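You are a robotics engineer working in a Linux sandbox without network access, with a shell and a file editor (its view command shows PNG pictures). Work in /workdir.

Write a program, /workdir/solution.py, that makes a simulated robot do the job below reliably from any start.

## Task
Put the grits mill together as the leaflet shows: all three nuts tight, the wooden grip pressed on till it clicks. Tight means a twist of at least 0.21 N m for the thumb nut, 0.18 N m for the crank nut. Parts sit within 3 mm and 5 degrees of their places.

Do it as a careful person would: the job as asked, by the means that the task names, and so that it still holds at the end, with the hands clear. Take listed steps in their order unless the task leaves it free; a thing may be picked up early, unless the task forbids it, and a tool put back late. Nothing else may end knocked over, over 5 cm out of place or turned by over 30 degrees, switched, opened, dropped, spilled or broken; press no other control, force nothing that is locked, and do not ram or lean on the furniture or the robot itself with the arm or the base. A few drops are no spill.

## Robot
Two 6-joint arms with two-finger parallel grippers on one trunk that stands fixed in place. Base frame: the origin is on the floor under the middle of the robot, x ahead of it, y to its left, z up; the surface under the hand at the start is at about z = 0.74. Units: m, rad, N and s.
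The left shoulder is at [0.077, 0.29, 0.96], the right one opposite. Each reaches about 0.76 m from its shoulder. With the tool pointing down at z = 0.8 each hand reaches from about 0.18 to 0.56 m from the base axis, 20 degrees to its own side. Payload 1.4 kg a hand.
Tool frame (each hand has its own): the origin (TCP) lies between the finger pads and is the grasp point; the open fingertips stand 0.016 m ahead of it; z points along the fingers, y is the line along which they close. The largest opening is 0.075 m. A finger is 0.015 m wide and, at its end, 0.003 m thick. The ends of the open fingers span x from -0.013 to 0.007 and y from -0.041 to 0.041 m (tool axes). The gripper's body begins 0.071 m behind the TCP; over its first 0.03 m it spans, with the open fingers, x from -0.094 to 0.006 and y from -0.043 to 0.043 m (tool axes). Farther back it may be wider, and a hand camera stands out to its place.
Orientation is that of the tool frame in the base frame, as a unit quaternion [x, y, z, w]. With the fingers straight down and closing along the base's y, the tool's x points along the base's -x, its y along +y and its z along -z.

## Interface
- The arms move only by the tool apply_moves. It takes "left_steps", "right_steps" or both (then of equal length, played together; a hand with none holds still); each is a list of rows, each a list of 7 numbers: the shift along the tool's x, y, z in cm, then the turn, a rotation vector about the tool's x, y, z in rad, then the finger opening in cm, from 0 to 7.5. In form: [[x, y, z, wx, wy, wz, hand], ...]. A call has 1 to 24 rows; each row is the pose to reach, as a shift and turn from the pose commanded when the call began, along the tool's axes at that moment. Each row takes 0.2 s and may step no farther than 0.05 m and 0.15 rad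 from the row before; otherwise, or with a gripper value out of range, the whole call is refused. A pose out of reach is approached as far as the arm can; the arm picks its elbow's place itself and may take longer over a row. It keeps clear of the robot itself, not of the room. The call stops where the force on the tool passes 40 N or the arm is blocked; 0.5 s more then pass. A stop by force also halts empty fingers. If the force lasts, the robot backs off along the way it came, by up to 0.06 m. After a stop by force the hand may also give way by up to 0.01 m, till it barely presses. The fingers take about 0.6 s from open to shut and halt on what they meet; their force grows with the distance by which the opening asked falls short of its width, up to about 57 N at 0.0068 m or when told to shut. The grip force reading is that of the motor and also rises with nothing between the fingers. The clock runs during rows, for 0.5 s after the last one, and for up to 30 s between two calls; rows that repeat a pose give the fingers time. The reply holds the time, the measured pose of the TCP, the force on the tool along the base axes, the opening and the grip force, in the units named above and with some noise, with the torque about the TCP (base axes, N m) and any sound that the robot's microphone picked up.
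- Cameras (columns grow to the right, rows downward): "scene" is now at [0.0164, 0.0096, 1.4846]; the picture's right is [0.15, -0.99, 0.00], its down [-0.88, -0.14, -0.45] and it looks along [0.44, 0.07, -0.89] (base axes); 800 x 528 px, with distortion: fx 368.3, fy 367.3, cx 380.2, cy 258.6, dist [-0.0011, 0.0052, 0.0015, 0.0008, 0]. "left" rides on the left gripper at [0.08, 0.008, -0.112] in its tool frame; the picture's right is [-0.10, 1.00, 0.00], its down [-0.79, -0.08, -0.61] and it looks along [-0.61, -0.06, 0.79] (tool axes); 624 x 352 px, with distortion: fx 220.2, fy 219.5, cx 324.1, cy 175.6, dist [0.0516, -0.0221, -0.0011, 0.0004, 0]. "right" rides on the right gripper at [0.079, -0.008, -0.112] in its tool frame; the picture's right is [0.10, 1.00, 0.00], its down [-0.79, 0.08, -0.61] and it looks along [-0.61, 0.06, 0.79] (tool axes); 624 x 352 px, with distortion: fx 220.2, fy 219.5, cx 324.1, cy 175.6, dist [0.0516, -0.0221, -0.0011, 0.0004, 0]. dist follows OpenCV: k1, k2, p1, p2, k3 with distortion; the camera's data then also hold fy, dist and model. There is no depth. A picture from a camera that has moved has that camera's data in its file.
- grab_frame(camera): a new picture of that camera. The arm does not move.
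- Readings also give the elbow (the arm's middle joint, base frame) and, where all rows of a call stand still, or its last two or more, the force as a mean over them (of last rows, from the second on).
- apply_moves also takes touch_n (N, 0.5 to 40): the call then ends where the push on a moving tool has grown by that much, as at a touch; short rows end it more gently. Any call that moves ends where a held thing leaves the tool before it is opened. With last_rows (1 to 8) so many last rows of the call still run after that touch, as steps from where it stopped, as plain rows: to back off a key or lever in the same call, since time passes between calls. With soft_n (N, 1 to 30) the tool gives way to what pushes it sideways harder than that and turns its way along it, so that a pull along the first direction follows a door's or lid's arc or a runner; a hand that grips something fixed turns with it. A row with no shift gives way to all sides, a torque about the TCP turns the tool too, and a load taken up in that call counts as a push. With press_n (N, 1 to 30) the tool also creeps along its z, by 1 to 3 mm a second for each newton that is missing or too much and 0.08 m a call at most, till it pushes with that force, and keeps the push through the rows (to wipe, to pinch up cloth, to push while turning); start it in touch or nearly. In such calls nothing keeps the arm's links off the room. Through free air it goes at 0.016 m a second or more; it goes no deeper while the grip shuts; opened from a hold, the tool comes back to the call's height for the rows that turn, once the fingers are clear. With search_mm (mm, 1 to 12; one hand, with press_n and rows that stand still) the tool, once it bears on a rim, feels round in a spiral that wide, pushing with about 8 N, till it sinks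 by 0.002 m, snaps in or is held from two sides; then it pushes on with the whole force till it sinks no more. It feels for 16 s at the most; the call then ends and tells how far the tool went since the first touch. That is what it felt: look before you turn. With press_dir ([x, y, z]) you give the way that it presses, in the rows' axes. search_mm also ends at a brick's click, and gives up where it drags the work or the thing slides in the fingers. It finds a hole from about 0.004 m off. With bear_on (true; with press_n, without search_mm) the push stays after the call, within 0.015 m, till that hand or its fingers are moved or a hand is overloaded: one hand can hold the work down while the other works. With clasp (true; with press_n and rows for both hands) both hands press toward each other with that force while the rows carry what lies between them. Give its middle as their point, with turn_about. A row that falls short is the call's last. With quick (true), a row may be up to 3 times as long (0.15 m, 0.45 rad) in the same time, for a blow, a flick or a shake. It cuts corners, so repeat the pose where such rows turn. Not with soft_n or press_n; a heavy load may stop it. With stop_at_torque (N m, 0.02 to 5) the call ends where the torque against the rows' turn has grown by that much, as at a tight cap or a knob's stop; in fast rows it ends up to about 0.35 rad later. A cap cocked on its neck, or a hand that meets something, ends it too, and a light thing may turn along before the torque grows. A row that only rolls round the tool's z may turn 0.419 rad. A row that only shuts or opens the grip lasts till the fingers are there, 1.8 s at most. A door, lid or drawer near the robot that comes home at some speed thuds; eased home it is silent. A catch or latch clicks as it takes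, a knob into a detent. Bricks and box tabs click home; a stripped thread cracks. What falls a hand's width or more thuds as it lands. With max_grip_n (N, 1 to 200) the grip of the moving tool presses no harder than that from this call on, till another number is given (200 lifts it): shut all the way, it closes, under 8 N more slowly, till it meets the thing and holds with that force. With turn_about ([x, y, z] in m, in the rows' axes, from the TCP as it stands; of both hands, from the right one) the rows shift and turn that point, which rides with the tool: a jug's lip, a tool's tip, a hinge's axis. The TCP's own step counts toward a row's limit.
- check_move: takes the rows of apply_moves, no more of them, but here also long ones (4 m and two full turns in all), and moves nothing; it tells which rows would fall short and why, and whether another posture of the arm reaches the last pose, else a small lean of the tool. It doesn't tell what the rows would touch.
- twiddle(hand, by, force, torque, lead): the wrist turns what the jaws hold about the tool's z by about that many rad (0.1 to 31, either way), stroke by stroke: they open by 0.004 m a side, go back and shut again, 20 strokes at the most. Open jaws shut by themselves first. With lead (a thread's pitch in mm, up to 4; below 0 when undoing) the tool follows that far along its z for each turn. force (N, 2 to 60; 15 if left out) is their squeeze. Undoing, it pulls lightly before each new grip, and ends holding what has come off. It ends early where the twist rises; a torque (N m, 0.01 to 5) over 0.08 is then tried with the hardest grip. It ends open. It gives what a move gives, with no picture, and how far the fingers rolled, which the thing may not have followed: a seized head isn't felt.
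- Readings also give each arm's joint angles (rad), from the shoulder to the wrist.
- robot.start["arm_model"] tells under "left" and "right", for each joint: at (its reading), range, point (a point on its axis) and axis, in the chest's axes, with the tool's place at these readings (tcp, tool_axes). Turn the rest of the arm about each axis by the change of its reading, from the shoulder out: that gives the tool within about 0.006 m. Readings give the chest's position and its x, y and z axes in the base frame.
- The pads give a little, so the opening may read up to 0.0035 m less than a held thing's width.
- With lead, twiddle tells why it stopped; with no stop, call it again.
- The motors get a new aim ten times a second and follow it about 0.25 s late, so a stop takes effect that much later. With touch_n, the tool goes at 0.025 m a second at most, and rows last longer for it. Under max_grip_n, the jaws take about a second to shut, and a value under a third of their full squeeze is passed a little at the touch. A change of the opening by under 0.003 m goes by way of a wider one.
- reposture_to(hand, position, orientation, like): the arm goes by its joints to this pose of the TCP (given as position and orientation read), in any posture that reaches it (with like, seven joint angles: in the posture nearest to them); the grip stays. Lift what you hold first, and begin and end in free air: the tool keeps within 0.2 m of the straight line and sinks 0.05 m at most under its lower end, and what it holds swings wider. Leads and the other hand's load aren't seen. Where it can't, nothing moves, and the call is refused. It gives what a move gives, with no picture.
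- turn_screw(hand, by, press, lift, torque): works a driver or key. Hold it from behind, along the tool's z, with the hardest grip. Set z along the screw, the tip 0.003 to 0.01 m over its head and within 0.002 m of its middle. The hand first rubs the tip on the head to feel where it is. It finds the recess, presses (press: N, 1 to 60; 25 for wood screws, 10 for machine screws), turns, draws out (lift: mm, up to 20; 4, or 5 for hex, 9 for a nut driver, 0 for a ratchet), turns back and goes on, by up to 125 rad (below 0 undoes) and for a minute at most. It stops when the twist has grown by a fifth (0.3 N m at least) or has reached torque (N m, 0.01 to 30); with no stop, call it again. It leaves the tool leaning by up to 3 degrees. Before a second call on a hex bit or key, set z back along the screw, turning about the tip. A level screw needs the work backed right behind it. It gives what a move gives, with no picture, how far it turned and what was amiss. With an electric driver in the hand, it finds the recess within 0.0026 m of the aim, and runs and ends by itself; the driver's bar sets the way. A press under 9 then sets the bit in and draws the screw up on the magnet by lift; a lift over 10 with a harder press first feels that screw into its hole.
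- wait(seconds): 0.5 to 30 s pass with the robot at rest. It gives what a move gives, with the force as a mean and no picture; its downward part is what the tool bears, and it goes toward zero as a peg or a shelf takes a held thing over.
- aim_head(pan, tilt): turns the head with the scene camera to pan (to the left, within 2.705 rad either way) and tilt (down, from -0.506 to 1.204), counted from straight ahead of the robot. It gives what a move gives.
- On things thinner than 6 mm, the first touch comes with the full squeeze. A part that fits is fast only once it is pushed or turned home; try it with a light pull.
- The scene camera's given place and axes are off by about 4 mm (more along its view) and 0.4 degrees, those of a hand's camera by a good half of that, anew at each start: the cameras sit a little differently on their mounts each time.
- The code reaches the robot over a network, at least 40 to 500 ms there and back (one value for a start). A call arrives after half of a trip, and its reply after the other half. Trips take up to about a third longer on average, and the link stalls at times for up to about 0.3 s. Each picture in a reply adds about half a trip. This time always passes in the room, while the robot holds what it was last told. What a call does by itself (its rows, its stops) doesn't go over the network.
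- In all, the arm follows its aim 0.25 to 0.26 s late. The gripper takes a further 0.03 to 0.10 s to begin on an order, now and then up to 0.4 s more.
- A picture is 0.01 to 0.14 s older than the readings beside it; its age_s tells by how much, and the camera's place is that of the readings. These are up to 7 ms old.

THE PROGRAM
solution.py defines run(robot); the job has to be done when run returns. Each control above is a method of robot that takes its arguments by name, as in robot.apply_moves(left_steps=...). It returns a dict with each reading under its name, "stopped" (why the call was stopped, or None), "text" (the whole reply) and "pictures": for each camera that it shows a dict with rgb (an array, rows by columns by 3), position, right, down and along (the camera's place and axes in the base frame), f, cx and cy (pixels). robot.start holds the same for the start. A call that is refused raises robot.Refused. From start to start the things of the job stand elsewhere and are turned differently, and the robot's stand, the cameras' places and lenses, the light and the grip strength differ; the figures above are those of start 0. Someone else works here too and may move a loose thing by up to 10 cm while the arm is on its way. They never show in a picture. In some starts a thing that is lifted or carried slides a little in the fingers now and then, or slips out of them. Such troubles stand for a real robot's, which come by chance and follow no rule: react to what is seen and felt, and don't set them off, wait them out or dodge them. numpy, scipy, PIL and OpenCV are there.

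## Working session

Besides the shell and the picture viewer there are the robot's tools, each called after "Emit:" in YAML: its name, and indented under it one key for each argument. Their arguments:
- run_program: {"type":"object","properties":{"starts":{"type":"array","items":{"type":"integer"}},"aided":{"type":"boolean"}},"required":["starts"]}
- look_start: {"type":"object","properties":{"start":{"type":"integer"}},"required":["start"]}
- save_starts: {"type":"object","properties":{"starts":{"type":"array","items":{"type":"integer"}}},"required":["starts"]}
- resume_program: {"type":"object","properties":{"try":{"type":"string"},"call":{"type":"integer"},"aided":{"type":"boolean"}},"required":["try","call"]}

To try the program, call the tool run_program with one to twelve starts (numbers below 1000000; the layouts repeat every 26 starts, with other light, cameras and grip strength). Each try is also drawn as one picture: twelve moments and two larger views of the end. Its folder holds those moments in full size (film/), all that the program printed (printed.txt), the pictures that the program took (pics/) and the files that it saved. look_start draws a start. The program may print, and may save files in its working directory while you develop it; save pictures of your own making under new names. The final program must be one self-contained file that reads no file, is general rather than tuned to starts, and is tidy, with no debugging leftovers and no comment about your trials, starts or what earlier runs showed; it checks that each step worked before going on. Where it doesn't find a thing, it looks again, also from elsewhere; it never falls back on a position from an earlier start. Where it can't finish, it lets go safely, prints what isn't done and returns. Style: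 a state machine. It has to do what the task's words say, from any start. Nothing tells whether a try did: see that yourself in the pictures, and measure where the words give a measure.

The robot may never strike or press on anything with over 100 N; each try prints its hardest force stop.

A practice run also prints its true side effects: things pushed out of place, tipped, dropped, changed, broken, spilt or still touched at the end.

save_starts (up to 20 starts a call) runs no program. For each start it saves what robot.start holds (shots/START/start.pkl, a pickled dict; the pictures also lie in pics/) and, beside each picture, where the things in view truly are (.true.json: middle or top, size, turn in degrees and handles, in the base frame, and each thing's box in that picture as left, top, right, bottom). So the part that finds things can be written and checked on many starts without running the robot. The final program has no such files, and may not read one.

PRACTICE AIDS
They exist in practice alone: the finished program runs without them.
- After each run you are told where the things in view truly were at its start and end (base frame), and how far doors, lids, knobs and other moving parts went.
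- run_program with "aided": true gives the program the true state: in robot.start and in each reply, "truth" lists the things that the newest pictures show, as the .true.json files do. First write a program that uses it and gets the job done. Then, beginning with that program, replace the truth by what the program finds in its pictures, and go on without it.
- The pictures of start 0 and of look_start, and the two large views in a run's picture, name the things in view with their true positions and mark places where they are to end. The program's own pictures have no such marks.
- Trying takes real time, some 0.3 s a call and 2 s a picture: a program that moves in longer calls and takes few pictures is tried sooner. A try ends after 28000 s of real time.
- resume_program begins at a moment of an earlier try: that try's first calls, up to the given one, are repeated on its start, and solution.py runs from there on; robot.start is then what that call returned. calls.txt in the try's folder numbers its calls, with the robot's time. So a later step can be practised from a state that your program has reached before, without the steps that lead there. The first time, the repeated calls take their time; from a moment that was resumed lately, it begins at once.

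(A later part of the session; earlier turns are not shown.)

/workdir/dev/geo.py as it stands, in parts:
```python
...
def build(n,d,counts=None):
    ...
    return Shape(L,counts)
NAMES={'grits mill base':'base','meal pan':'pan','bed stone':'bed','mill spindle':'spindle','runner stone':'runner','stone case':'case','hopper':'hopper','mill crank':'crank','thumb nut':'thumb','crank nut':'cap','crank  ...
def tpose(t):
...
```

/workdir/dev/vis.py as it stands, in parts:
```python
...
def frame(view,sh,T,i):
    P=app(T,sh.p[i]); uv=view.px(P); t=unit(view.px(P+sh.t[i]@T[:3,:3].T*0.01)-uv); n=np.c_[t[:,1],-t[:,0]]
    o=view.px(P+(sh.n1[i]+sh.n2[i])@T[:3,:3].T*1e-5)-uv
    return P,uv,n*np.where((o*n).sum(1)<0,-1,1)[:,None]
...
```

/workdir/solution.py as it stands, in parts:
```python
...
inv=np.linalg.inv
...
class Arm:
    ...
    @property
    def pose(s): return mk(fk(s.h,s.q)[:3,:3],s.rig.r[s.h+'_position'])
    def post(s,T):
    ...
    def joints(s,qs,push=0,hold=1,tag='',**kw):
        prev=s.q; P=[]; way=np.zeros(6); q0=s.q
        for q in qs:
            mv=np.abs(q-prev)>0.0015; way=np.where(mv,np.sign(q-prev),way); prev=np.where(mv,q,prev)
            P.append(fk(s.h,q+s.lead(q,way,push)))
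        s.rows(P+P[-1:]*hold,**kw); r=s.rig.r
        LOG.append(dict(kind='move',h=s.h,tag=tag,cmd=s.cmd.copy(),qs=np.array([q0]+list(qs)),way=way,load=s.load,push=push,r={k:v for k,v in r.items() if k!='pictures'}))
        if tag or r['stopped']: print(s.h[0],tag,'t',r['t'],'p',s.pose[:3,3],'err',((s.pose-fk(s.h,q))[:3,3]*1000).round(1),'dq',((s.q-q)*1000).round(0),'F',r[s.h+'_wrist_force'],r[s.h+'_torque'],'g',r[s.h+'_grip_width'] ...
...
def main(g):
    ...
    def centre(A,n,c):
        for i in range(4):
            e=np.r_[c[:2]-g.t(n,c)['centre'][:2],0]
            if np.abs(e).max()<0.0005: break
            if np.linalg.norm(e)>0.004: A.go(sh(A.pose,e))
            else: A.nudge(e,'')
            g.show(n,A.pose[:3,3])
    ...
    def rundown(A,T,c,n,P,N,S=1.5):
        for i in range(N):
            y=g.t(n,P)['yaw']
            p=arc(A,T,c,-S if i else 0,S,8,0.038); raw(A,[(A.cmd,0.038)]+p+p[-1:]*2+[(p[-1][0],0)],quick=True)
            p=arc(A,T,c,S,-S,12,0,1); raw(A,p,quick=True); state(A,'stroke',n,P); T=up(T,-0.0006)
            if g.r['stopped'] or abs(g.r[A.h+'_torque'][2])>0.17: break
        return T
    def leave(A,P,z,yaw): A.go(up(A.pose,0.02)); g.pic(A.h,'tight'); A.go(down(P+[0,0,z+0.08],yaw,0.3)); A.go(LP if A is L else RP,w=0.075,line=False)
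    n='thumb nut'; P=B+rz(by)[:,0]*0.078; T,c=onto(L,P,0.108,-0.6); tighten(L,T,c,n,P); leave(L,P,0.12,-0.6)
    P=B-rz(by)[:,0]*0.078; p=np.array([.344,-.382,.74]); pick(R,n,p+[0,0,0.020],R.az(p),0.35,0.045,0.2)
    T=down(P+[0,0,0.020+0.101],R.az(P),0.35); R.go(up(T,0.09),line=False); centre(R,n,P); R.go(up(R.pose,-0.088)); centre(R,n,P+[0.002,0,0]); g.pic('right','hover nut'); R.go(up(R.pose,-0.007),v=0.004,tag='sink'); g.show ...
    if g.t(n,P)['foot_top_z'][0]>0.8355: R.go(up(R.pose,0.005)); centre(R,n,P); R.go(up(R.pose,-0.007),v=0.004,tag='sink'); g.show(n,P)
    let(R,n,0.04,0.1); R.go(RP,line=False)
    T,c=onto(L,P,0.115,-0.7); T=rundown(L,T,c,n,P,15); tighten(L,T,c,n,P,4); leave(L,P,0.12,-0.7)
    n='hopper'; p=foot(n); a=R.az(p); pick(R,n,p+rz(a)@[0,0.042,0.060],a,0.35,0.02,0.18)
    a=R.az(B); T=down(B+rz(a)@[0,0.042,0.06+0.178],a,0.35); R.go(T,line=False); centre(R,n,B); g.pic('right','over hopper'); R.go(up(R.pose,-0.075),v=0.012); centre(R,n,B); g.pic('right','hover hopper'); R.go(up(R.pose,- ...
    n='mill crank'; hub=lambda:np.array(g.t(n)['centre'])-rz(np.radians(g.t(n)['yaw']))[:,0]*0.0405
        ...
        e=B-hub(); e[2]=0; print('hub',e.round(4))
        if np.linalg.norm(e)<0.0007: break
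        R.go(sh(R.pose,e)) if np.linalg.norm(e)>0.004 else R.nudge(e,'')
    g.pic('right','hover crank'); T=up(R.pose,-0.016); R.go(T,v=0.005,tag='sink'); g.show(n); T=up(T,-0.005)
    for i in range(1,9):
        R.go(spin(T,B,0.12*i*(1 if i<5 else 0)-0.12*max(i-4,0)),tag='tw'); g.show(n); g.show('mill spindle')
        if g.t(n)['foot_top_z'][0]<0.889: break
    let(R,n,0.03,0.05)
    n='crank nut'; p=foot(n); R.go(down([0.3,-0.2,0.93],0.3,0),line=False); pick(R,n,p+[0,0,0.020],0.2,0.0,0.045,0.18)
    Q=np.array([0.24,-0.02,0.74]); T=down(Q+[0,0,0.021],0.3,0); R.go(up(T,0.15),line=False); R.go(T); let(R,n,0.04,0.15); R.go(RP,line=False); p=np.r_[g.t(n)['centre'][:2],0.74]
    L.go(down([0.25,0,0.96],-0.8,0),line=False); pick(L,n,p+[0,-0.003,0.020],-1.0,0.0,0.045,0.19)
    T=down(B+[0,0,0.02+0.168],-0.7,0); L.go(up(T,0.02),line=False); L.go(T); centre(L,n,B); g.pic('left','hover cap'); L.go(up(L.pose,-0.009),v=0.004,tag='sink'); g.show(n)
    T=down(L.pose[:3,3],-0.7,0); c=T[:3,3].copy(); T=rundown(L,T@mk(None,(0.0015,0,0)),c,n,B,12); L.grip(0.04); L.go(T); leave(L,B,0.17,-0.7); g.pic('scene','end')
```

```bash
mkdir -p /workdir/dev/src; cd /workdir/dev/src; cat > 10_base.py <<'E'
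"""Put the grits mill together with two arms.

The cameras find every part by its colour and fit a model of its edges to the picture. One
filter holds the poses of the parts together with the errors of the arms and cameras. A planner
picks the hand and the grasp, and sets a part down in between where one grasp cannot do it.
The state machine at the end of the file works through the leaflet and checks each step.

Units are m, rad and N, except in the drawings of the parts, which are in mm.
"""
import copy
import enum
from collections import Counter, namedtuple
from dataclasses import dataclass
from functools import cached_property
from itertools import product

import cv2
import numpy as np
from numpy.linalg import inv, norm
from scipy.spatial.transform import Rotation

PI = np.pi
TABLE = 0.74
STAND_FRONT, STAND_TOP = 0.15, 0.895
SIDES = {"left": 1.0, "right": -1.0}


class Setback(Exception):
    """A step did not work out."""


# ---------------------------------------------------------------------------- rigid motions

def shift(x=0.0, y=0.0, z=0.0):
    return np.array([[1, 0, 0, x], [0, 1, 0, y], [0, 0, 1, z], [0, 0, 0, 1.0]])


def turn_x(angle):
    c, s = np.cos(angle), np.sin(angle)
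    return np.array([[1, 0, 0, 0], [0, c, -s, 0], [0, s, c, 0], [0, 0, 0, 1]])


def turn_y(angle):
    c, s = np.cos(angle), np.sin(angle)
    return np.array([[c, 0, s, 0], [0, 1, 0, 0], [-s, 0, c, 0], [0, 0, 0, 1]])


def turn_z(angle):
    c, s = np.cos(angle), np.sin(angle)
    return np.array([[c, -s, 0, 0], [s, c, 0, 0], [0, 0, 1, 0], [0, 0, 0, 1]])


def spin(centre, angle):
    """A turn about the vertical through centre."""
    return shift(*centre[:2]) @ turn_z(angle) @ shift(-centre[0], -centre[1])


def from_twist(twist):
    pose = shift(*twist[:3])
    pose[:3, :3] = cv2.Rodrigues(np.array(twist[3:], float))[0]
    return pose


def to_twist(pose):
    return np.r_[pose[:3, 3], Rotation.from_matrix(pose[:3, :3]).as_rotvec()]


def adjoint(pose):
    rotation = pose[:3, :3]
    return np.block([[rotation, np.cross(pose[:3, 3], rotation.T).T],
                     [np.zeros((3, 3)), rotation]])


def apply(pose, points):
    return np.asarray(points) @ pose[:3, :3].T + pose[:3, 3]


def unit(vectors):
    return vectors / np.maximum(norm(vectors, axis=-1, keepdims=True), 1e-18)


def yaw_of(pose):
    return np.arctan2(pose[1, 0], pose[0, 0])


def tilt_of(pose):
    return np.arccos(np.clip(pose[2, 2], -1, 1))


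def wrap(angle, period=2 * PI):
    return (angle + period / 2) % period - period / 2


def around(count, period=2 * PI):
    return np.arange(count) * period / count


# ---------------------------------------------------------------------------- the arms' geometry

UPPER_ARM, FOREARM, ELBOW_BEND, WRIST = 0.264, 0.25224, 0.24017, 0.074
WRIST_TO_TOOL = np.array([0.044, 0.0, 0.1664])
JOINT_LOW = np.array([-2.583, -1.535, 0.035, -1.535, 0.035, -2.059])
JOINT_HIGH = np.array([3.019, 2.059, 3.054, 1.535, 3.106, 2.059])


def shoulder(side):
    return np.array([0.06, 0.3 * SIDES[side], 0.96])


def bearing(side, point):
    """The direction from the arm's first axis to a point."""
    x, y = point[:2] - shoulder(side)[:2]
    return np.arctan2(y, x)


def forward(side, joints):
    """The tool's pose, and the twist about the base origin that each joint gives it."""
    sign = -SIDES[side]
    links = [(shoulder(side), 2, sign, 0), ((0.02, 0, 0), 1, 1, 0), ((0, 0, UPPER_ARM), 1, 1, 0),
             ((-0.06, 0, 0.245), 1, 1, 0), ((0, 0, WRIST), 0, sign, PI / 2),
             ((0, 0, 0), 2, sign, 0)]
    pose, points, axes = np.eye(4), [], []
    for angle, (offset, axis, way, zero) in zip(joints, links):
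        pose = pose @ shift(*offset) @ (turn_x, turn_y, turn_z)[axis](way * (angle - zero))
        points.append(pose[:3, 3])
        axes.append(way * pose[:3, axis])
    return pose @ shift(*WRIST_TO_TOOL), np.c_[np.cross(points, axes), axes].T


def inverse(side, pose):
    """The joint angles for a tool pose, or None where the arm is too short."""
    sign = -SIDES[side]
    wrist = apply(pose, -WRIST_TO_TOOL) - shoulder(side)
    azimuth = np.arctan2(wrist[1], wrist[0])
    local = turn_z(-azimuth) @ pose
    pitch = np.arctan2(local[0, 2], local[2, 2]) % (2 * PI)
    lean = -np.arcsin(np.clip(local[1, 2], -1, 1))
    roll = np.arctan2(local[1, 0], local[1, 1])
    out = np.hypot(wrist[0], wrist[1]) - 0.02 - WRIST * np.sin(pitch)
    up = wrist[2] - WRIST * np.cos(pitch)
    cosine = (out ** 2 + up ** 2 - UPPER_ARM ** 2 - FOREARM ** 2) / (2 * UPPER_ARM * FOREARM)
    if abs(cosine) > 1:
        return None
    bend = np.arccos(cosine)
    lift = np.arctan2(out, up) - np.arctan2(FOREARM * np.sin(bend), UPPER_ARM + FOREARM * cosine)
    elbow = bend + ELBOW_BEND
    return np.array([sign * azimuth, lift, elbow, pitch - lift - elbow,
                     PI / 2 + sign * lean, sign * roll])


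def slack(joints):
    """How far a posture is from the joints' ends and from a stretched arm."""
    if joints is None:
        return -1.0
    return min((joints - JOINT_LOW).min(), (JOINT_HIGH - joints).min(),
               (joints[2] - ELBOW_BEND - 0.2) / 2)


def point_rates(side, joints, point):
    """The velocity that each joint gives a point which rides with the tool."""
    twists = forward(side, joints)[1]
    return twists[:3] + np.cross(twists[3:].T, point).T


def pointing_down(point, yaw, pitch):
    """A tool pose with the fingers down, leaning by pitch toward the direction yaw."""
    return shift(*point) @ turn_z(yaw) @ turn_y(PI - pitch)


E
cat > 20_shapes.py <<'E'
# ---------------------------------------------------------------------------- drawings of the parts

class Shape:
    """A solid made of lofts: stacks of rings that run up the outside and down the inside.

    The lofts of the body have the shape's colour, those of the trim any other. With smooth,
    only the outline shows in a picture; otherwise the creases do too.
    """

    def __init__(self, colour, body, trim=(), smooth=False):
        self.colour = colour
        quads, edges = [], []
        for rings in [*body, *trim]:
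            here = np.array(rings) / 1000
            above, beside = np.roll(here, -1, 0), np.roll(here, -1, 1)
            across = np.roll(above, -1, 1)
            normal = unit(np.cross(across - here, above - beside))
            quads.append(np.stack([here, beside, across, above, normal], 2).reshape(-1, 5, 3))
            for edge in ([here, beside, normal, np.roll(normal, 1, 0)],
                         [above, here, normal, np.roll(normal, 1, 1)]):
                edges.append(np.stack(edge, 2).reshape(-1, 4, 3))
        self.quads, self.normals = np.vstack(quads)[:, :4], np.vstack(quads)[:, 4]
        self.is_trim = np.arange(len(self.quads)) >= sum(map(len, quads[:len(body)]))
        start, end, left, right = np.vstack(edges).transpose(1, 0, 2)
        length, along = norm(end - start, axis=1), unit(end - start)
        bend = np.arctan2((np.cross(left, right) * along).sum(1), (left * right).sum(1))
        shows = (length > 1e-4) & ((bend > 0.01) | (bend < -0.5))
        counts = np.where(shows, np.ceil(length / 0.002), 0).astype(int)
        edge = np.repeat(np.arange(len(start)), counts)
        share = (np.arange(len(edge)) - (np.cumsum(counts) - counts)[edge] + 0.5) / counts[edge]
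        self.points = start[edge] + (end - start)[edge] * share[:, None]
        self.steps = (end - start)[edge] / counts[edge, None]
        self.left, self.right, self.convex = left[edge], right[edge], bend[edge] > 0
        self.sharp = np.abs(bend[edge]) > (1.3 if smooth else 0.5)
        self.centre = (self.points.min(0) + self.points.max(0)) / 2
        self.radius = norm((self.points - self.centre)[:, :2], axis=1).max()


def circle(radius, z, count=24, x=0):
    angle = around(count)
    return np.c_[x + radius * np.cos(angle), radius * np.sin(angle), np.full(count, z)]


def hexagon(flats, z, count=24):
    return circle(flats / 2 / np.cos(around(count) % (PI / 3) - PI / 6), z, count)


def lathe(profile, count=24, x=0):
    return [circle(max(radius, 0.01), z, count, x) for radius, z in profile]


def oblong(x0, x1, half, corner, z):
    centres = [(x1 - corner, half - corner), (x0 + corner, half - corner),
               (x0 + corner, corner - half), (x1 - corner, corner - half)]
    return np.array([(x + corner * np.cos(angle), y + corner * np.sin(angle), z)
                     for k, (x, y) in enumerate(centres)
                     for angle in (k + np.linspace(0, 1, 5)) * PI / 2])


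def plate(x0, x1, half, corner, z0, z1, hole_x=0.0, hole=0.01):
    return [oblong(x0, x1, half, corner, z) for z in (z0, z1)] + [
        oblong(hole_x - hole, hole_x + hole, hole, 0.99 * hole, z) for z in (z1, z0)]


def finger(sign):
    """One finger, with its pad in the plane y = 0."""
    levels = [-70.5, -12.7, 0, 14.1]
    columns = [-84, -30.2, -18.3, -5.5], [5.3] * 4, [4.3, 0.9, 0, 0], [31.6, 7.6, 5.2, 2.7]
    sections = [(-20, -19.9, 10, 10.1, levels[0])]
    sections += [(*(np.interp(z, levels, column) for column in columns), z)
                 for z in (-70.5, -40, -12.7, -6, 0, 7, 14.1)]
    sections += [(-2, -1.9, 1, 1.1, levels[-1])]
    return Shape("black", [[np.array([[back, inner, z], [front, inner, z], [front, outer, z],
                                      [back, outer, z]])[::sign] * [1, sign, 1]
                            for back, front, inner, outer, z in sections]])


SHAPES = {
    "board": Shape("white", [plate(-125, 125, 150, 12, 0, 10)]),
    "socket": Shape("white", [lathe([(7, 0), (13.6, 0), (13.6, 30), (7, 30)])]),
    "base": Shape(
        "red",
        [plate(-100, 100, 72, 22, 5, 13), lathe([(0, 13), (39.7, 13), (39.7, 33), (0, 33)], 48)]
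        + [lathe([(0, 13), (8.5, 13), (8.5, 82.3), (0, 82.3)], x=x) for x in (-78, 78)],
        [[hexagon(25, 33), hexagon(25, 44.6), circle(6, 44.6), circle(6, 33)]]
        + [lathe([(0, 82.3), (3.8, 82.3), (3.8, 96), (2.8, 97), (0, 97)], 16, x)
           for x in (-78, 78)]),
    "pan": Shape("grey", [lathe([(41, 0), (63.6, 0), (66.1, 22), (63.7, 22), (61.2, 2.5),
                                 (43.4, 2.5), (43.4, 18), (41, 18)], 48)]),
    "bed stone": Shape("grey", [lathe([(19, 0), (45, 0), (45, 19.7), (19, 19.7)], 48)],
                       [lathe([(7.2, 10), (19, 10), (19, 19.7), (12, 19.7), (12, 34), (7.2, 34)])]),
    "spindle": Shape("steel", [lathe([(0, 0), (4.5, 0), (6, 2), (6, 48), (7.7, 48), (7.7, 68.6),
                                      (6, 69.6), (6, 126), (5.4, 126), (5.4, 136), (3.9, 136),
                                      (3.9, 142), (2.9, 143), (0, 143)], 16)]),
    "runner stone": Shape("sand", [lathe([(21, 0), (45, 0), (45, 21.3), (21, 21.3)], 48)],
                          [lathe([(7.6, 14), (14, 14), (14, 38), (7.6, 38)])]),
    "case": Shape(
        "cream",
        [lathe([(48, 0), (51, 0), (51, 45.3), (26.4, 45.7), (26.4, 58), (22.6, 58), (22.6, 42.7),
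                (48, 42.3)], 48),
         plate(49, 91, 12, 0.2, 42.8, 48, 78, 4.4), plate(-91, -49, 12, 0.2, 42.8, 48, -78, 4.4)]),
    "thumb nut": Shape("brass", [lathe([(4.1, 0), (7.3, 0), (7.3, 5.3), (13.8, 5.3), (13.8, 15),
                                        (4.1, 15)])]),
    "hopper": Shape("copper", [lathe([(19.2, 0), (21.4, 0), (21.4, 12.2), (26.8, 12.2),
                                      (26.8, 15.2), (21.4, 15.2), (21.4, 16), (43, 41.7), (43, 54),
                                      (40.4, 54), (40.4, 42.7), (19.2, 17)], 36)]),
    "crank": Shape("black", [lathe([(5.4, 0), (12, 0), (12, 9.7), (5.4, 9.7)]),
                             plate(10, 84, 6, 0.01, 0.7, 9.1, 40),
                             lathe([(0, 0), (9, 0), (9, 9.7), (3.8, 9.7), (3.8, 27), (2.8, 28),
                                    (0, 28)], x=84)]),
    "crank nut": Shape("black", [lathe([(0, 10), (4.2, 10), (4.2, 0), (12.5, 0), (12.5, 12.8),
                                        (10.2, 16), (0, 16)])], smooth=True),
    "grip": Shape("walnut", [lathe([(0, 20), (4.2, 20), (4.2, 0), (10.6, 0), (10.6, 18.6),
                                    (13, 29.4), (13, 32), (9.3, 41), (0, 41)])], smooth=True),
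    "finger+": finger(1),
    "finger-": finger(-1),
}

# The range of log(R/G), log(B/G) and log(G) of each colour, beside the boards' white.
COLOURS = {
    "white": [(-0.03, 0.03), (-0.04, 0.03), (-0.5, 0.3)],
    "wood": [(0.14, 0.26), (-0.36, -0.19), (-1.1, 0.0)],
    "red": [(0.42, 1.1), (-0.17, 0.05), (-1.9, -0.5)],
    "copper": [(0.37, 0.8), (-0.52, -0.22), (-1.9, -0.3)],
    "brass": [(0.08, 0.42), (-1.2, -0.47), (-1.6, 0.1)],
    "walnut": [(0.2, 0.42), (-0.28, -0.1), (-1.8, -0.85)],
    "sand": [(0.1, 0.17), (-0.19, -0.1), (-1.0, -0.1)],
    "cream": [(0.0, 0.07), (-0.17, -0.075), (-0.8, 0.1)],
    "grey": [(-0.02, 0.06), (-0.08, 0.04), (-1.2, -0.42)],
    "steel": [(-0.02, 0.08), (-0.1, 0.04), (-0.9, -0.3)],
    "black": [(-0.05, 0.1), (-0.1, 0.1), (-2.5, -0.85)],
}


def kind_of(name):
    return name.rstrip(" 12")


def shape_of(name):
    return SHAPES[kind_of(name)]


@dataclass(frozen=True)
class Part:
    """What the job needs to know about a part; heights are above the base's feet."""
    seat: float = 0.0           # height of its underside in the finished mill
    entry: float = 0.0          # height at which it first meets what guides it
    clear: float = 0.0          # height from which it must come straight down
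    hold: tuple = (0, 0, 0)     # the point that the fingers take, in its own frame
    width: float = 0.0          # its thickness there
    gap: float = 0.02           # how much wider the fingers open
    lean: float = 0.0           # the slope of the wall that they pinch
    weight: float = 0.0
    rests: tuple = (0.0,)       # the tilts at which it lies still on level ground
    leans: float = 0.25         # how far the edge of a board may tilt it from those
    period: float = 0.0         # the turn after which it looks the same; 0 for a round part


PARTS = {
    "board": Part(leans=0, period=PI),
    "base": Part(hold=(0, 0, 0.043), width=0.026, leans=0, period=PI),
    "pan": Part(0.014, 0.034, 0.11, (0, 0.0641, 0.015), 0.0024, 0.016, 0.113, 1.5),
    "bed stone": Part(0.034, 0.046, 0.11, (0, 0, 0.031), 0.024, weight=3.4),
    "spindle": Part(0.02, 0.068, 0.11, (0, 0, 0.092), 0.012, weight=1.2,
                    rests=(0, PI / 2), leans=0),
    "runner stone": Part(0.054, 0.149, 0.177, (0, 0, 0.0335), 0.028, weight=3.4),
    "case": Part(0.04, 0.054, 0.177, (0, 0, 0.056), 0.0525, weight=1.5, period=PI),
    "thumb nut": Part(0.088, 0.097, 0.125, (0, 0, 0.011), 0.0275, weight=0.3,
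                      rests=(0, PI / 2, PI), leans=0.8),
    "hopper": Part(0.086, 0.098, 0.177, (0, 0.0417, 0.052), 0.0026, 0.016, weight=1.0,
                   rests=(0, 1.05, PI)),
    "crank": Part(0.146, 0.163, 0.18, (0.022, 0, 0.009), 0.012, weight=0.8,
                  rests=(0, PI / 2), leans=0.45, period=2 * PI),
    "crank nut": Part(0.156, 0.163, 0.185, (0, 0, 0.0095), 0.025, weight=0.2,
                      rests=(0, PI / 2, PI), leans=0.8),
    "grip": Part(0.156, 0.174, 0.19, (0, 0, 0.029), 0.025, weight=0.1, rests=(0, 1.5)),
}
LEAFLET = ["pan", "bed stone", "spindle", "runner stone", "case", "thumb nut 1", "thumb nut 2",
           "hopper", "crank", "crank nut", "grip"]
BOARDS = ["board 1", "board 2"]
STUD_X, PIN_X = 0.078, 0.084
SOCKET = np.array([0.08, 0.07, 0.01])


def part_of(name):
    return PARTS[kind_of(name)]


E
cat > 30_view.py <<'E'
# ---------------------------------------------------------------------------- pictures

Outline = namedtuple("Outline", "points pixels normals weights")


def paint(canvas, polygons, values):
    for polygon, value in zip(np.round(polygons * 8).astype(np.int32), values):
        cv2.fillConvexPoly(canvas, polygon, float(value), shift=3)
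    return canvas


def facing(shape, pose):
    """Which quads of a shape face a camera, in whose frame it has this pose."""
    return ((shape.quads[:, 0] - inv(pose)[:3, 3]) * shape.normals).sum(1) < 0


class View:
    """One picture. Its methods take points and poses in the camera's frame."""

    def __init__(self, camera, picture):
        self.camera = camera
        self.focal = np.array([picture["f"], picture.get("fy", picture["f"])])
        self.middle = np.array([picture["cx"], picture["cy"]])
        self.lens = np.array(picture.get("dist", np.zeros(5)), float)
        left, _, right = np.linalg.svd(np.c_[picture["right"], picture["down"], picture["along"]])
        self.given = shift(*picture["position"])
        self.given[:3, :3] = left @ right
        self.image = cv2.GaussianBlur(np.asarray(picture["rgb"], np.float32), (0, 0), 0.5)
        self.size = np.array(self.image.shape[1::-1])
        self.cover = np.full(self.image.shape[:2], 9, np.float32)   # depth of what is in the way
        self.white = np.zeros(3, np.float32)
        self.colour_maps = {}

    def project(self, points):
        flat = np.clip(points[..., :2] / np.maximum(points[..., 2:], 1e-3), -9, 9)
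        k1, k2, p1, p2, _ = self.lens
        r2 = np.minimum((flat ** 2).sum(-1, keepdims=True), 3.0)
        bent = flat * (1 + k1 * r2 + k2 * r2 ** 2 + 2 * flat @ [[p2], [p1]]) + r2 * [p2, p1]
        return bent * self.focal + self.middle

    def ray(self, pixel):
        ray = np.r_[(pixel - self.middle) / self.focal, 1]
        for _ in range(4):
            ray[:2] += (pixel - self.project(ray)) / self.focal
        return ray

    def sample(self, image, pixels):
        spot = np.clip(np.round(pixels).astype(int), 0, self.size - 1)
        return image[spot[..., 1], spot[..., 0]]

    def shows(self, points):
        pixels = self.project(points)
        inside = ((pixels > 3) & (pixels < self.size - 4)).all(-1) & (points[..., 2] > 0.02)
        return inside & (points[..., 2] < self.sample(self.cover, pixels))

    def hide_behind(self, items):
        quads = np.vstack([apply(pose, shape.quads[facing(shape, pose)]) for shape, pose in items])
        quads = quads[quads[..., 2].min(1) > 0.01]
        depth = quads[..., 2].min(1)
        order = np.argsort(-depth)
        layer = paint(np.full_like(self.cover, 9), self.project(quads[order]), depth[order] + 0.002)
        self.cover = np.minimum(self.cover, cv2.erode(layer, np.ones((5, 5))))

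    @cached_property
    def tones(self):
        red, green, blue = cv2.split(np.log(cv2.GaussianBlur(self.image, (0, 0), 0.6) + 8))
        return cv2.merge([red - green, blue - green, green])

    def likeness(self, colour):
        """How well each pixel has a colour, from 0 to 1."""
        if colour not in self.colour_maps:
            low, high = np.array(COLOURS[colour], np.float32).T + self.white
            off = (self.tones - np.clip(self.tones, low, high)) / np.float32([0.03, 0.035, 0.15])
            self.colour_maps[colour] = np.exp(-(off ** 2).sum(2))
        return self.colour_maps[colour]

    @cached_property
    def edge_maps(self):
        """How plainly an edge runs near each pixel, for eight directions of its normal."""
        soft = cv2.GaussianBlur(self.image, (0, 0), 0.7)
        down, right = np.gradient(soft, axis=(0, 1)) / (soft.mean(2, keepdims=True) + 25)
        power = (down ** 2 + right ** 2).sum(2) + 1e-9
        maps = []
        for angle in around(8, PI):
            share = ((right * np.cos(angle) + down * np.sin(angle)) ** 2).sum(2) / power
            maps.append(cv2.GaussianBlur(share ** 3 * power / (power + 0.04 ** 2), (0, 0), 1.0))
        return np.array(maps, np.float32)

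    def outlines(self, items, gap=2.5):
        """The edges that show of each (shape, pose), as points about gap pixels apart."""
        fronts = [facing(shape, pose) for shape, pose in items]
        quads = np.vstack([apply(pose, shape.quads[front])
                           for (shape, pose), front in zip(items, fronts)])
        planes = np.vstack([shape.normals[front] @ pose[:3, :3].T
                            for (shape, pose), front in zip(items, fronts)])
        ahead = quads[..., 2].min(1) > 0.005
        quads, planes = quads[ahead], planes[ahead]
        found = []
        for shape, pose in items:
            sight = shape.points - inv(pose)[:3, 3]
            left, right = (sight * shape.left).sum(1) < 0, (sight * shape.right).sum(1) < 0
            contour = (left != right) & shape.convex
            index = np.flatnonzero(contour | (left & right & shape.sharp))
            points = apply(pose, shape.points[index])
            pixels = self.project(points)
            along = self.project(points + shape.steps[index] @ pose[:3, :3].T) - pixels
            keep = np.diff(np.cumsum(norm(along, axis=1)) // gap, prepend=0) > 0
            keep &= self.shows(points)
            outward = unit(shape.left[index] + shape.right[index]) @ pose[:3, :3].T
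            lifted = points + 0.0002 * outward - 0.0012 * unit(points)
            keep[keep] = ~self.behind(lifted[keep], quads, planes)
            found.append(Outline(points[keep], pixels[keep], unit(along[keep, ::-1]) * [1, -1],
                                 np.where(contour[index[keep]], 1.0, 0.4)))
        return found

    @staticmethod
    def behind(points, quads, planes):
        spots, corners = points[:, :2] / points[:, 2:], quads[..., :2] / quads[..., 2:]
        (x0, y0), (x1, y1), (x, y) = corners.min(1).T, corners.max(1).T, spots.T[..., None]
        point, quad = np.nonzero((x >= x0) & (x <= x1) & (y >= y0) & (y <= y1))
        a = corners[quad] - spots[point, None]
        b = np.roll(a, -1, 1)
        within = (a[..., 0] * b[..., 1] <= a[..., 1] * b[..., 0]).all(1)
        beyond = (planes[quad] * (points[point] - quads[quad, 0])).sum(1) < -1e-5
        return np.bincount(point[within & beyond], minlength=len(points)) > 0

    def edges_near(self, outline, reach):
        """The offsets and strengths of the five plainest edges across each point of an outline."""
        offsets = np.arange(-reach - 1, reach + 1.01, 0.5)
        line = outline.pixels[:, None] + outline.normals[:, None] * offsets[:, None]
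        along = outline.normals[:, None, ::-1] * [-1, 1]
        profile = np.mean([cv2.remap(self.image, (line + step * along).astype(np.float32), None,
                                     cv2.INTER_CUBIC, borderMode=cv2.BORDER_REPLICATE)
                           for step in (-1.2, 0, 1.2)], axis=0)
        slope = norm(profile[:, 2:] - profile[:, :-2], axis=2)
        before, here, after = slope[:, :-2], slope[:, 1:-1], slope[:, 2:]
        at = offsets[2:-2] + 0.25 * (before - after) / np.minimum(before - 2 * here + after, -1e-6)
        peak = (here >= before) & (here > after)
        power = (peak * here / (profile[:, 2:-2].mean(2) + 25)) ** 2
        best = np.argsort(-power, 1)[:, :5]
        return (np.take_along_axis(at * peak, best, 1),
                np.take_along_axis(power / (power + 0.06 ** 2), best, 1))

    def support(self, outline):
        """How much of an outline the picture bears out, and how much there is of it."""
        if len(outline.points) == 0:
            return 0.0, 0.0
        offsets, strength = self.edges_near(outline, 2)
        return (strength * np.exp(-offsets ** 2)).max(1) @ outline.weights, outline.weights.sum()

    def colour_match(self, shape, pose, reach):
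        """The shape's colour inside its outline less that outside, for each shift up to reach."""
        front = facing(shape, pose)
        pixels = np.clip(self.project(apply(pose, shape.quads[front])), -50, self.size + 50)
        low = pixels.min((0, 1)).astype(int) - 6
        size = pixels.max((0, 1)).astype(int) + 7 - low
        drawn = paint(np.zeros(size[::-1], np.uint8), pixels - low, 1 + shape.is_trim[front])
        inside = (drawn == 1) & (cv2.erode(drawn, np.ones((2, 2))) > 0)
        outside = (drawn == 0) & (cv2.dilate(drawn, np.ones((9, 9))) > 0)
        crop = np.c_[np.eye(2), reach - low]
        seen = (self.cover > apply(pose, shape.centre)[2]).astype(np.float32)
        seen, like = (cv2.warpAffine(image, crop, tuple(map(int, size + 2 * reach)))
                      for image in (seen, self.likeness(shape.colour)))
        means = []
        for mask in (inside.astype(np.float32), outside.astype(np.float32)):
            total, count = (cv2.matchTemplate(image, mask, cv2.TM_CCORR)
                            for image in (like * seen, seen))
            means.append(total / np.maximum(count, 0.4 * mask.sum() + 1))
        return means[0] - 0.8 * means[1]

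    def best_shift(self, shape, pose, reach):
        """The shift in pixels that best lays a shape on the picture, and how well it does."""
        extent = norm(np.ptp(self.project(apply(pose, shape.points[::10])), axis=0))
        outline = self.outlines([(shape, pose)], max(2.5, extent / 20))[0]
        edges = np.zeros((2 * reach + 1,) * 2, np.float32)
        angles = np.arctan2(outline.normals[:, 1], outline.normals[:, 0])
        for pixel, angle, weight in zip(outline.pixels, angles, outline.weights):
            edge_map = self.edge_maps[round(angle * 8 / PI) % 8]
            edges += weight * cv2.getRectSubPix(edge_map, edges.shape, tuple(pixel))
        score = edges / (outline.weights.sum() + 3) + self.colour_match(shape, pose, reach)
        _, best, _, where = cv2.minMaxLoc(score)
        return np.array(where) - reach, best


# ---------------------------------------------------------------------------- the filter

COARSE, FINE = (12, 9, 6, 4, 2.5, 1.5, 1, 0.7), (4, 2.5, 1.5, 1, 0.7)


class Estimate:
    """A tree of uncertain frames with one joint covariance.

    Each node has six unknowns: a twist of its frame, or for an arm the errors of its joints.
    """

    def __init__(self):
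        self.parent, self.frame, self.slot = {}, {}, {}
        self.joints, self.joint_errors = {}, {}
        self.covariance = np.zeros((0, 0))

    def put(self, name, parent, frame, spread=0.0):
        """Set a node anew; spread holds the deviations of its twist."""
        if name not in self.slot:
            self.slot[name] = slice(len(self.covariance), len(self.covariance) + 6)
            self.covariance = np.pad(self.covariance, (0, 6))
        self.parent[name], self.frame[name] = parent, frame
        self.covariance[self.slot[name]] = self.covariance[:, self.slot[name]] = 0
        self.loosen(name, spread)

    def loosen(self, name, spread, axes=np.eye(4)):
        """Add doubt along and about axes, which are given in the node's frame."""
        scaled = adjoint(axes) * spread
        self.covariance[self.slot[name], self.slot[name]] += scaled @ scaled.T

    def locate(self, name):
        """A node's pose, and the twist that each unknown gives it."""
        if name is None:
            return np.eye(4), np.zeros((6, len(self.covariance)))
        pose, rates = self.locate(self.parent[name])
        if name in self.joints:
            tool, twists = forward(name, self.joints[name] + self.joint_errors[name])
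            rates[:, self.slot[name]] = adjoint(pose) @ twists
            return pose @ tool, rates
        pose = pose @ self.frame[name]
        rates[:, self.slot[name]] = adjoint(pose)
        return pose, rates

    def pose(self, name):
        return self.locate(name)[0]

    def outlines(self, view, names):
        to_camera = inv(self.pose(view.camera))
        return view.outlines([(shape_of(name), to_camera @ self.pose(name)) for name in names])

    def fit(self, view, names, widths):
        """Draw the named things onto the picture's edges, looking less widely each round."""
        count = len(self.covariance)
        moved, after = np.zeros(count), self.covariance
        for width in widths:
            outlines = self.outlines(view, names)
            outline = Outline(*map(np.concatenate, zip(*outlines)))
            if len(outline.points) == 0:
                break
            slopes = np.vstack([self.slopes(view, *pair) for pair in zip(names, outlines)])
            offsets, strength = view.edges_near(outline, int(2.5 * width + 2))
            strength = strength ** 2 * outline.weights[:, None]
            step = np.zeros(count)
            for sigma in width * np.array([1, 0.8, 0.65]):
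                share = strength * np.exp(-((offsets - (slopes @ step)[:, None]) / sigma) ** 2 / 2)
                share /= (share.sum(1, keepdims=True) + 0.15) * 2.5 * (sigma ** 2 + 0.1)
                information = (slopes.T * share.sum(1)) @ slopes
                gain = inv(np.eye(count) + self.covariance @ information)
                step = gain @ (self.covariance @ (slopes.T @ (share * offsets).sum(1)) - moved)
                after = gain @ self.covariance
            self.move(step)
            moved += step
        self.covariance = (after + after.T) / 2

    def slopes(self, view, name, outline):
        """How far each unknown moves each point of an outline along its normal, in pixels."""
        camera, camera_rates = self.locate(view.camera)
        moved = view.project(outline.points[:, None] + 1e-6 * np.eye(3)) - outline.pixels[:, None]
        pull = (moved * outline.normals[:, None]).sum(2) @ camera[:3, :3].T / 1e-6
        wrench = np.c_[pull, np.cross(apply(camera, outline.points), pull)]
        return wrench @ (self.locate(name)[1] - camera_rates)

    def move(self, step):
        for name, slot in self.slot.items():
            if name in self.joints:
                self.joint_errors[name] = self.joint_errors[name] + step[slot]
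            else:
                self.frame[name] = self.frame[name] @ from_twist(step[slot])


E
```

```text
(no output)
```

```bash
cd /workdir; ls dev dev/src runs; cat dev/src/10_base.py
```

```text
dev:
ba.py
c1.py
c2.py
dims.json
dump.py
geo.py
kin.py
lay.py
lib0.py
lib1.py
lib2.py
mont.py
o.sh
plot.py
pr1.py
pr2.py
pr3.py
pr4.py
src
t1.py
t10.py
t2.py
t3.py
t4.py
t5.py
t6.py
t7.py
t8.py
t9.py
vis.py

dev/src:
10_base.py
20_shapes.py
30_view.py

runs:
003_start0
004_start0
005_start0
005_start22
005_start25
006_start0
007_start11
007_start17
007_start19
008_start19
009_start0
010_start0
011_start0
012_start0
013_start0
"""Put the grits mill together with two arms.

The cameras find every part by its colour and fit a model of its edges to the picture. One
filter holds the poses of the parts together with the errors of the arms and cameras. A planner
picks the hand and the grasp, and sets a part down in between where one grasp cannot do it.
The state machine at the end of the file works through the leaflet and checks each step.

Units are m, rad and N, except in the drawings of the parts, which are in mm.
"""
import copy
import enum
from collections import Counter, namedtuple
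from dataclasses import dataclass
from functools import cached_property
from itertools import product

import cv2
import numpy as np
from numpy.linalg import inv, norm
from scipy.spatial.transform import Rotation

PI = np.pi
TABLE = 0.74
STAND_FRONT, STAND_TOP = 0.15, 0.895
SIDES = {"left": 1.0, "right": -1.0}


class Setback(Exception):
    """A step did not work out."""


# ---------------------------------------------------------------------------- rigid motions

def shift(x=0.0, y=0.0, z=0.0):
    return np.array([[1, 0, 0, x], [0, 1, 0, y], [0, 0, 1, z], [0, 0, 0, 1.0]])


def turn_x(angle):
    c, s = np.cos(angle), np.sin(angle)
    return np.array([[1, 0, 0, 0], [0, c, -s, 0], [0, s, c, 0], [0, 0, 0, 1]])


def turn_y(angle):
    c, s = np.cos(angle), np.sin(angle)
    return np.array([[c, 0, s, 0], [0, 1, 0, 0], [-s, 0, c, 0], [0, 0, 0, 1]])


def turn_z(angle):
    c, s = np.cos(angle), np.sin(angle)
    return np.array([[c, -s, 0, 0], [s, c, 0, 0], [0, 0, 1, 0], [0, 0, 0, 1]])


def spin(centre, angle):
    """A turn about the vertical through centre."""
    return shift(*centre[:2]) @ turn_z(angle) @ shift(-centre[0], -centre[1])


def from_twist(twist):
    pose = shift(*twist[:3])
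    pose[:3, :3] = cv2.Rodrigues(np.array(twist[3:], float))[0]
    return pose


def to_twist(pose):
    return np.r_[pose[:3, 3], Rotation.from_matrix(pose[:3, :3]).as_rotvec()]


def adjoint(pose):
    rotation = pose[:3, :3]
    return np.block([[rotation, np.cross(pose[:3, 3], rotation.T).T],
                     [np.zeros((3, 3)), rotation]])


def apply(pose, points):
    return np.asarray(points) @ pose[:3, :3].T + pose[:3, 3]


def unit(vectors):
    return vectors / np.maximum(norm(vectors, axis=-1, keepdims=True), 1e-18)


def yaw_of(pose):
    return np.arctan2(pose[1, 0], pose[0, 0])


def tilt_of(pose):
    return np.arccos(np.clip(pose[2, 2], -1, 1))


def wrap(angle, period=2 * PI):
    return (angle + period / 2) % period - period / 2


def around(count, period=2 * PI):
    return np.arange(count) * period / count


# ---------------------------------------------------------------------------- the arms' geometry

UPPER_ARM, FOREARM, ELBOW_BEND, WRIST = 0.264, 0.25224, 0.24017, 0.074
WRIST_TO_TOOL = np.array([0.044, 0.0, 0.1664])
JOINT_LOW = np.array([-2.583, -1.535, 0.035, -1.535, 0.035, -2.059])
JOINT_HIGH = np.array([3.019, 2.059, 3.054, 1.535, 3.106, 2.059])


def shoulder(side):
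    return np.array([0.06, 0.3 * SIDES[side], 0.96])


def bearing(side, point):
    """The direction from the arm's first axis to a point."""
    x, y = point[:2] - shoulder(side)[:2]
    return np.arctan2(y, x)


def forward(side, joints):
    """The tool's pose, and the twist about the base origin that each joint gives it."""
    sign = -SIDES[side]
    links = [(shoulder(side), 2, sign, 0), ((0.02, 0, 0), 1, 1, 0), ((0, 0, UPPER_ARM), 1, 1, 0),
             ((-0.06, 0, 0.245), 1, 1, 0), ((0, 0, WRIST), 0, sign, PI / 2),
             ((0, 0, 0), 2, sign, 0)]
    pose, points, axes = np.eye(4), [], []
    for angle, (offset, axis, way, zero) in zip(joints, links):
        pose = pose @ shift(*offset) @ (turn_x, turn_y, turn_z)[axis](way * (angle - zero))
        points.append(pose[:3, 3])
        axes.append(way * pose[:3, axis])
    return pose @ shift(*WRIST_TO_TOOL), np.c_[np.cross(points, axes), axes].T


def inverse(side, pose):
    """The joint angles for a tool pose, or None where the arm is too short."""
    sign = -SIDES[side]
    wrist = apply(pose, -WRIST_TO_TOOL) - shoulder(side)
    azimuth = np.arctan2(wrist[1], wrist[0])
    local = turn_z(-azimuth) @ pose
    pitch = np.arctan2(local[0, 2], local[2, 2]) % (2 * PI)
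    lean = -np.arcsin(np.clip(local[1, 2], -1, 1))
    roll = np.arctan2(local[1, 0], local[1, 1])
    out = np.hypot(wrist[0], wrist[1]) - 0.02 - WRIST * np.sin(pitch)
    up = wrist[2] - WRIST * np.cos(pitch)
    cosine = (out ** 2 + up ** 2 - UPPER_ARM ** 2 - FOREARM ** 2) / (2 * UPPER_ARM * FOREARM)
    if abs(cosine) > 1:
        return None
    bend = np.arccos(cosine)
    lift = np.arctan2(out, up) - np.arctan2(FOREARM * np.sin(bend), UPPER_ARM + FOREARM * cosine)
    elbow = bend + ELBOW_BEND
    return np.array([sign * azimuth, lift, elbow, pitch - lift - elbow,
                     PI / 2 + sign * lean, sign * roll])


def slack(joints):
    """How far a posture is from the joints' ends and from a stretched arm."""
    if joints is None:
        return -1.0
    return min((joints - JOINT_LOW).min(), (JOINT_HIGH - joints).min(),
               (joints[2] - ELBOW_BEND - 0.2) / 2)


def point_rates(side, joints, point):
    """The velocity that each joint gives a point which rides with the tool."""
    twists = forward(side, joints)[1]
    return twists[:3] + np.cross(twists[3:].T, point).T


def pointing_down(point, yaw, pitch):
    """A tool pose with the fingers down, leaning by pitch toward the direction yaw."""
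    return shift(*point) @ turn_z(yaw) @ turn_y(PI - pitch)
```

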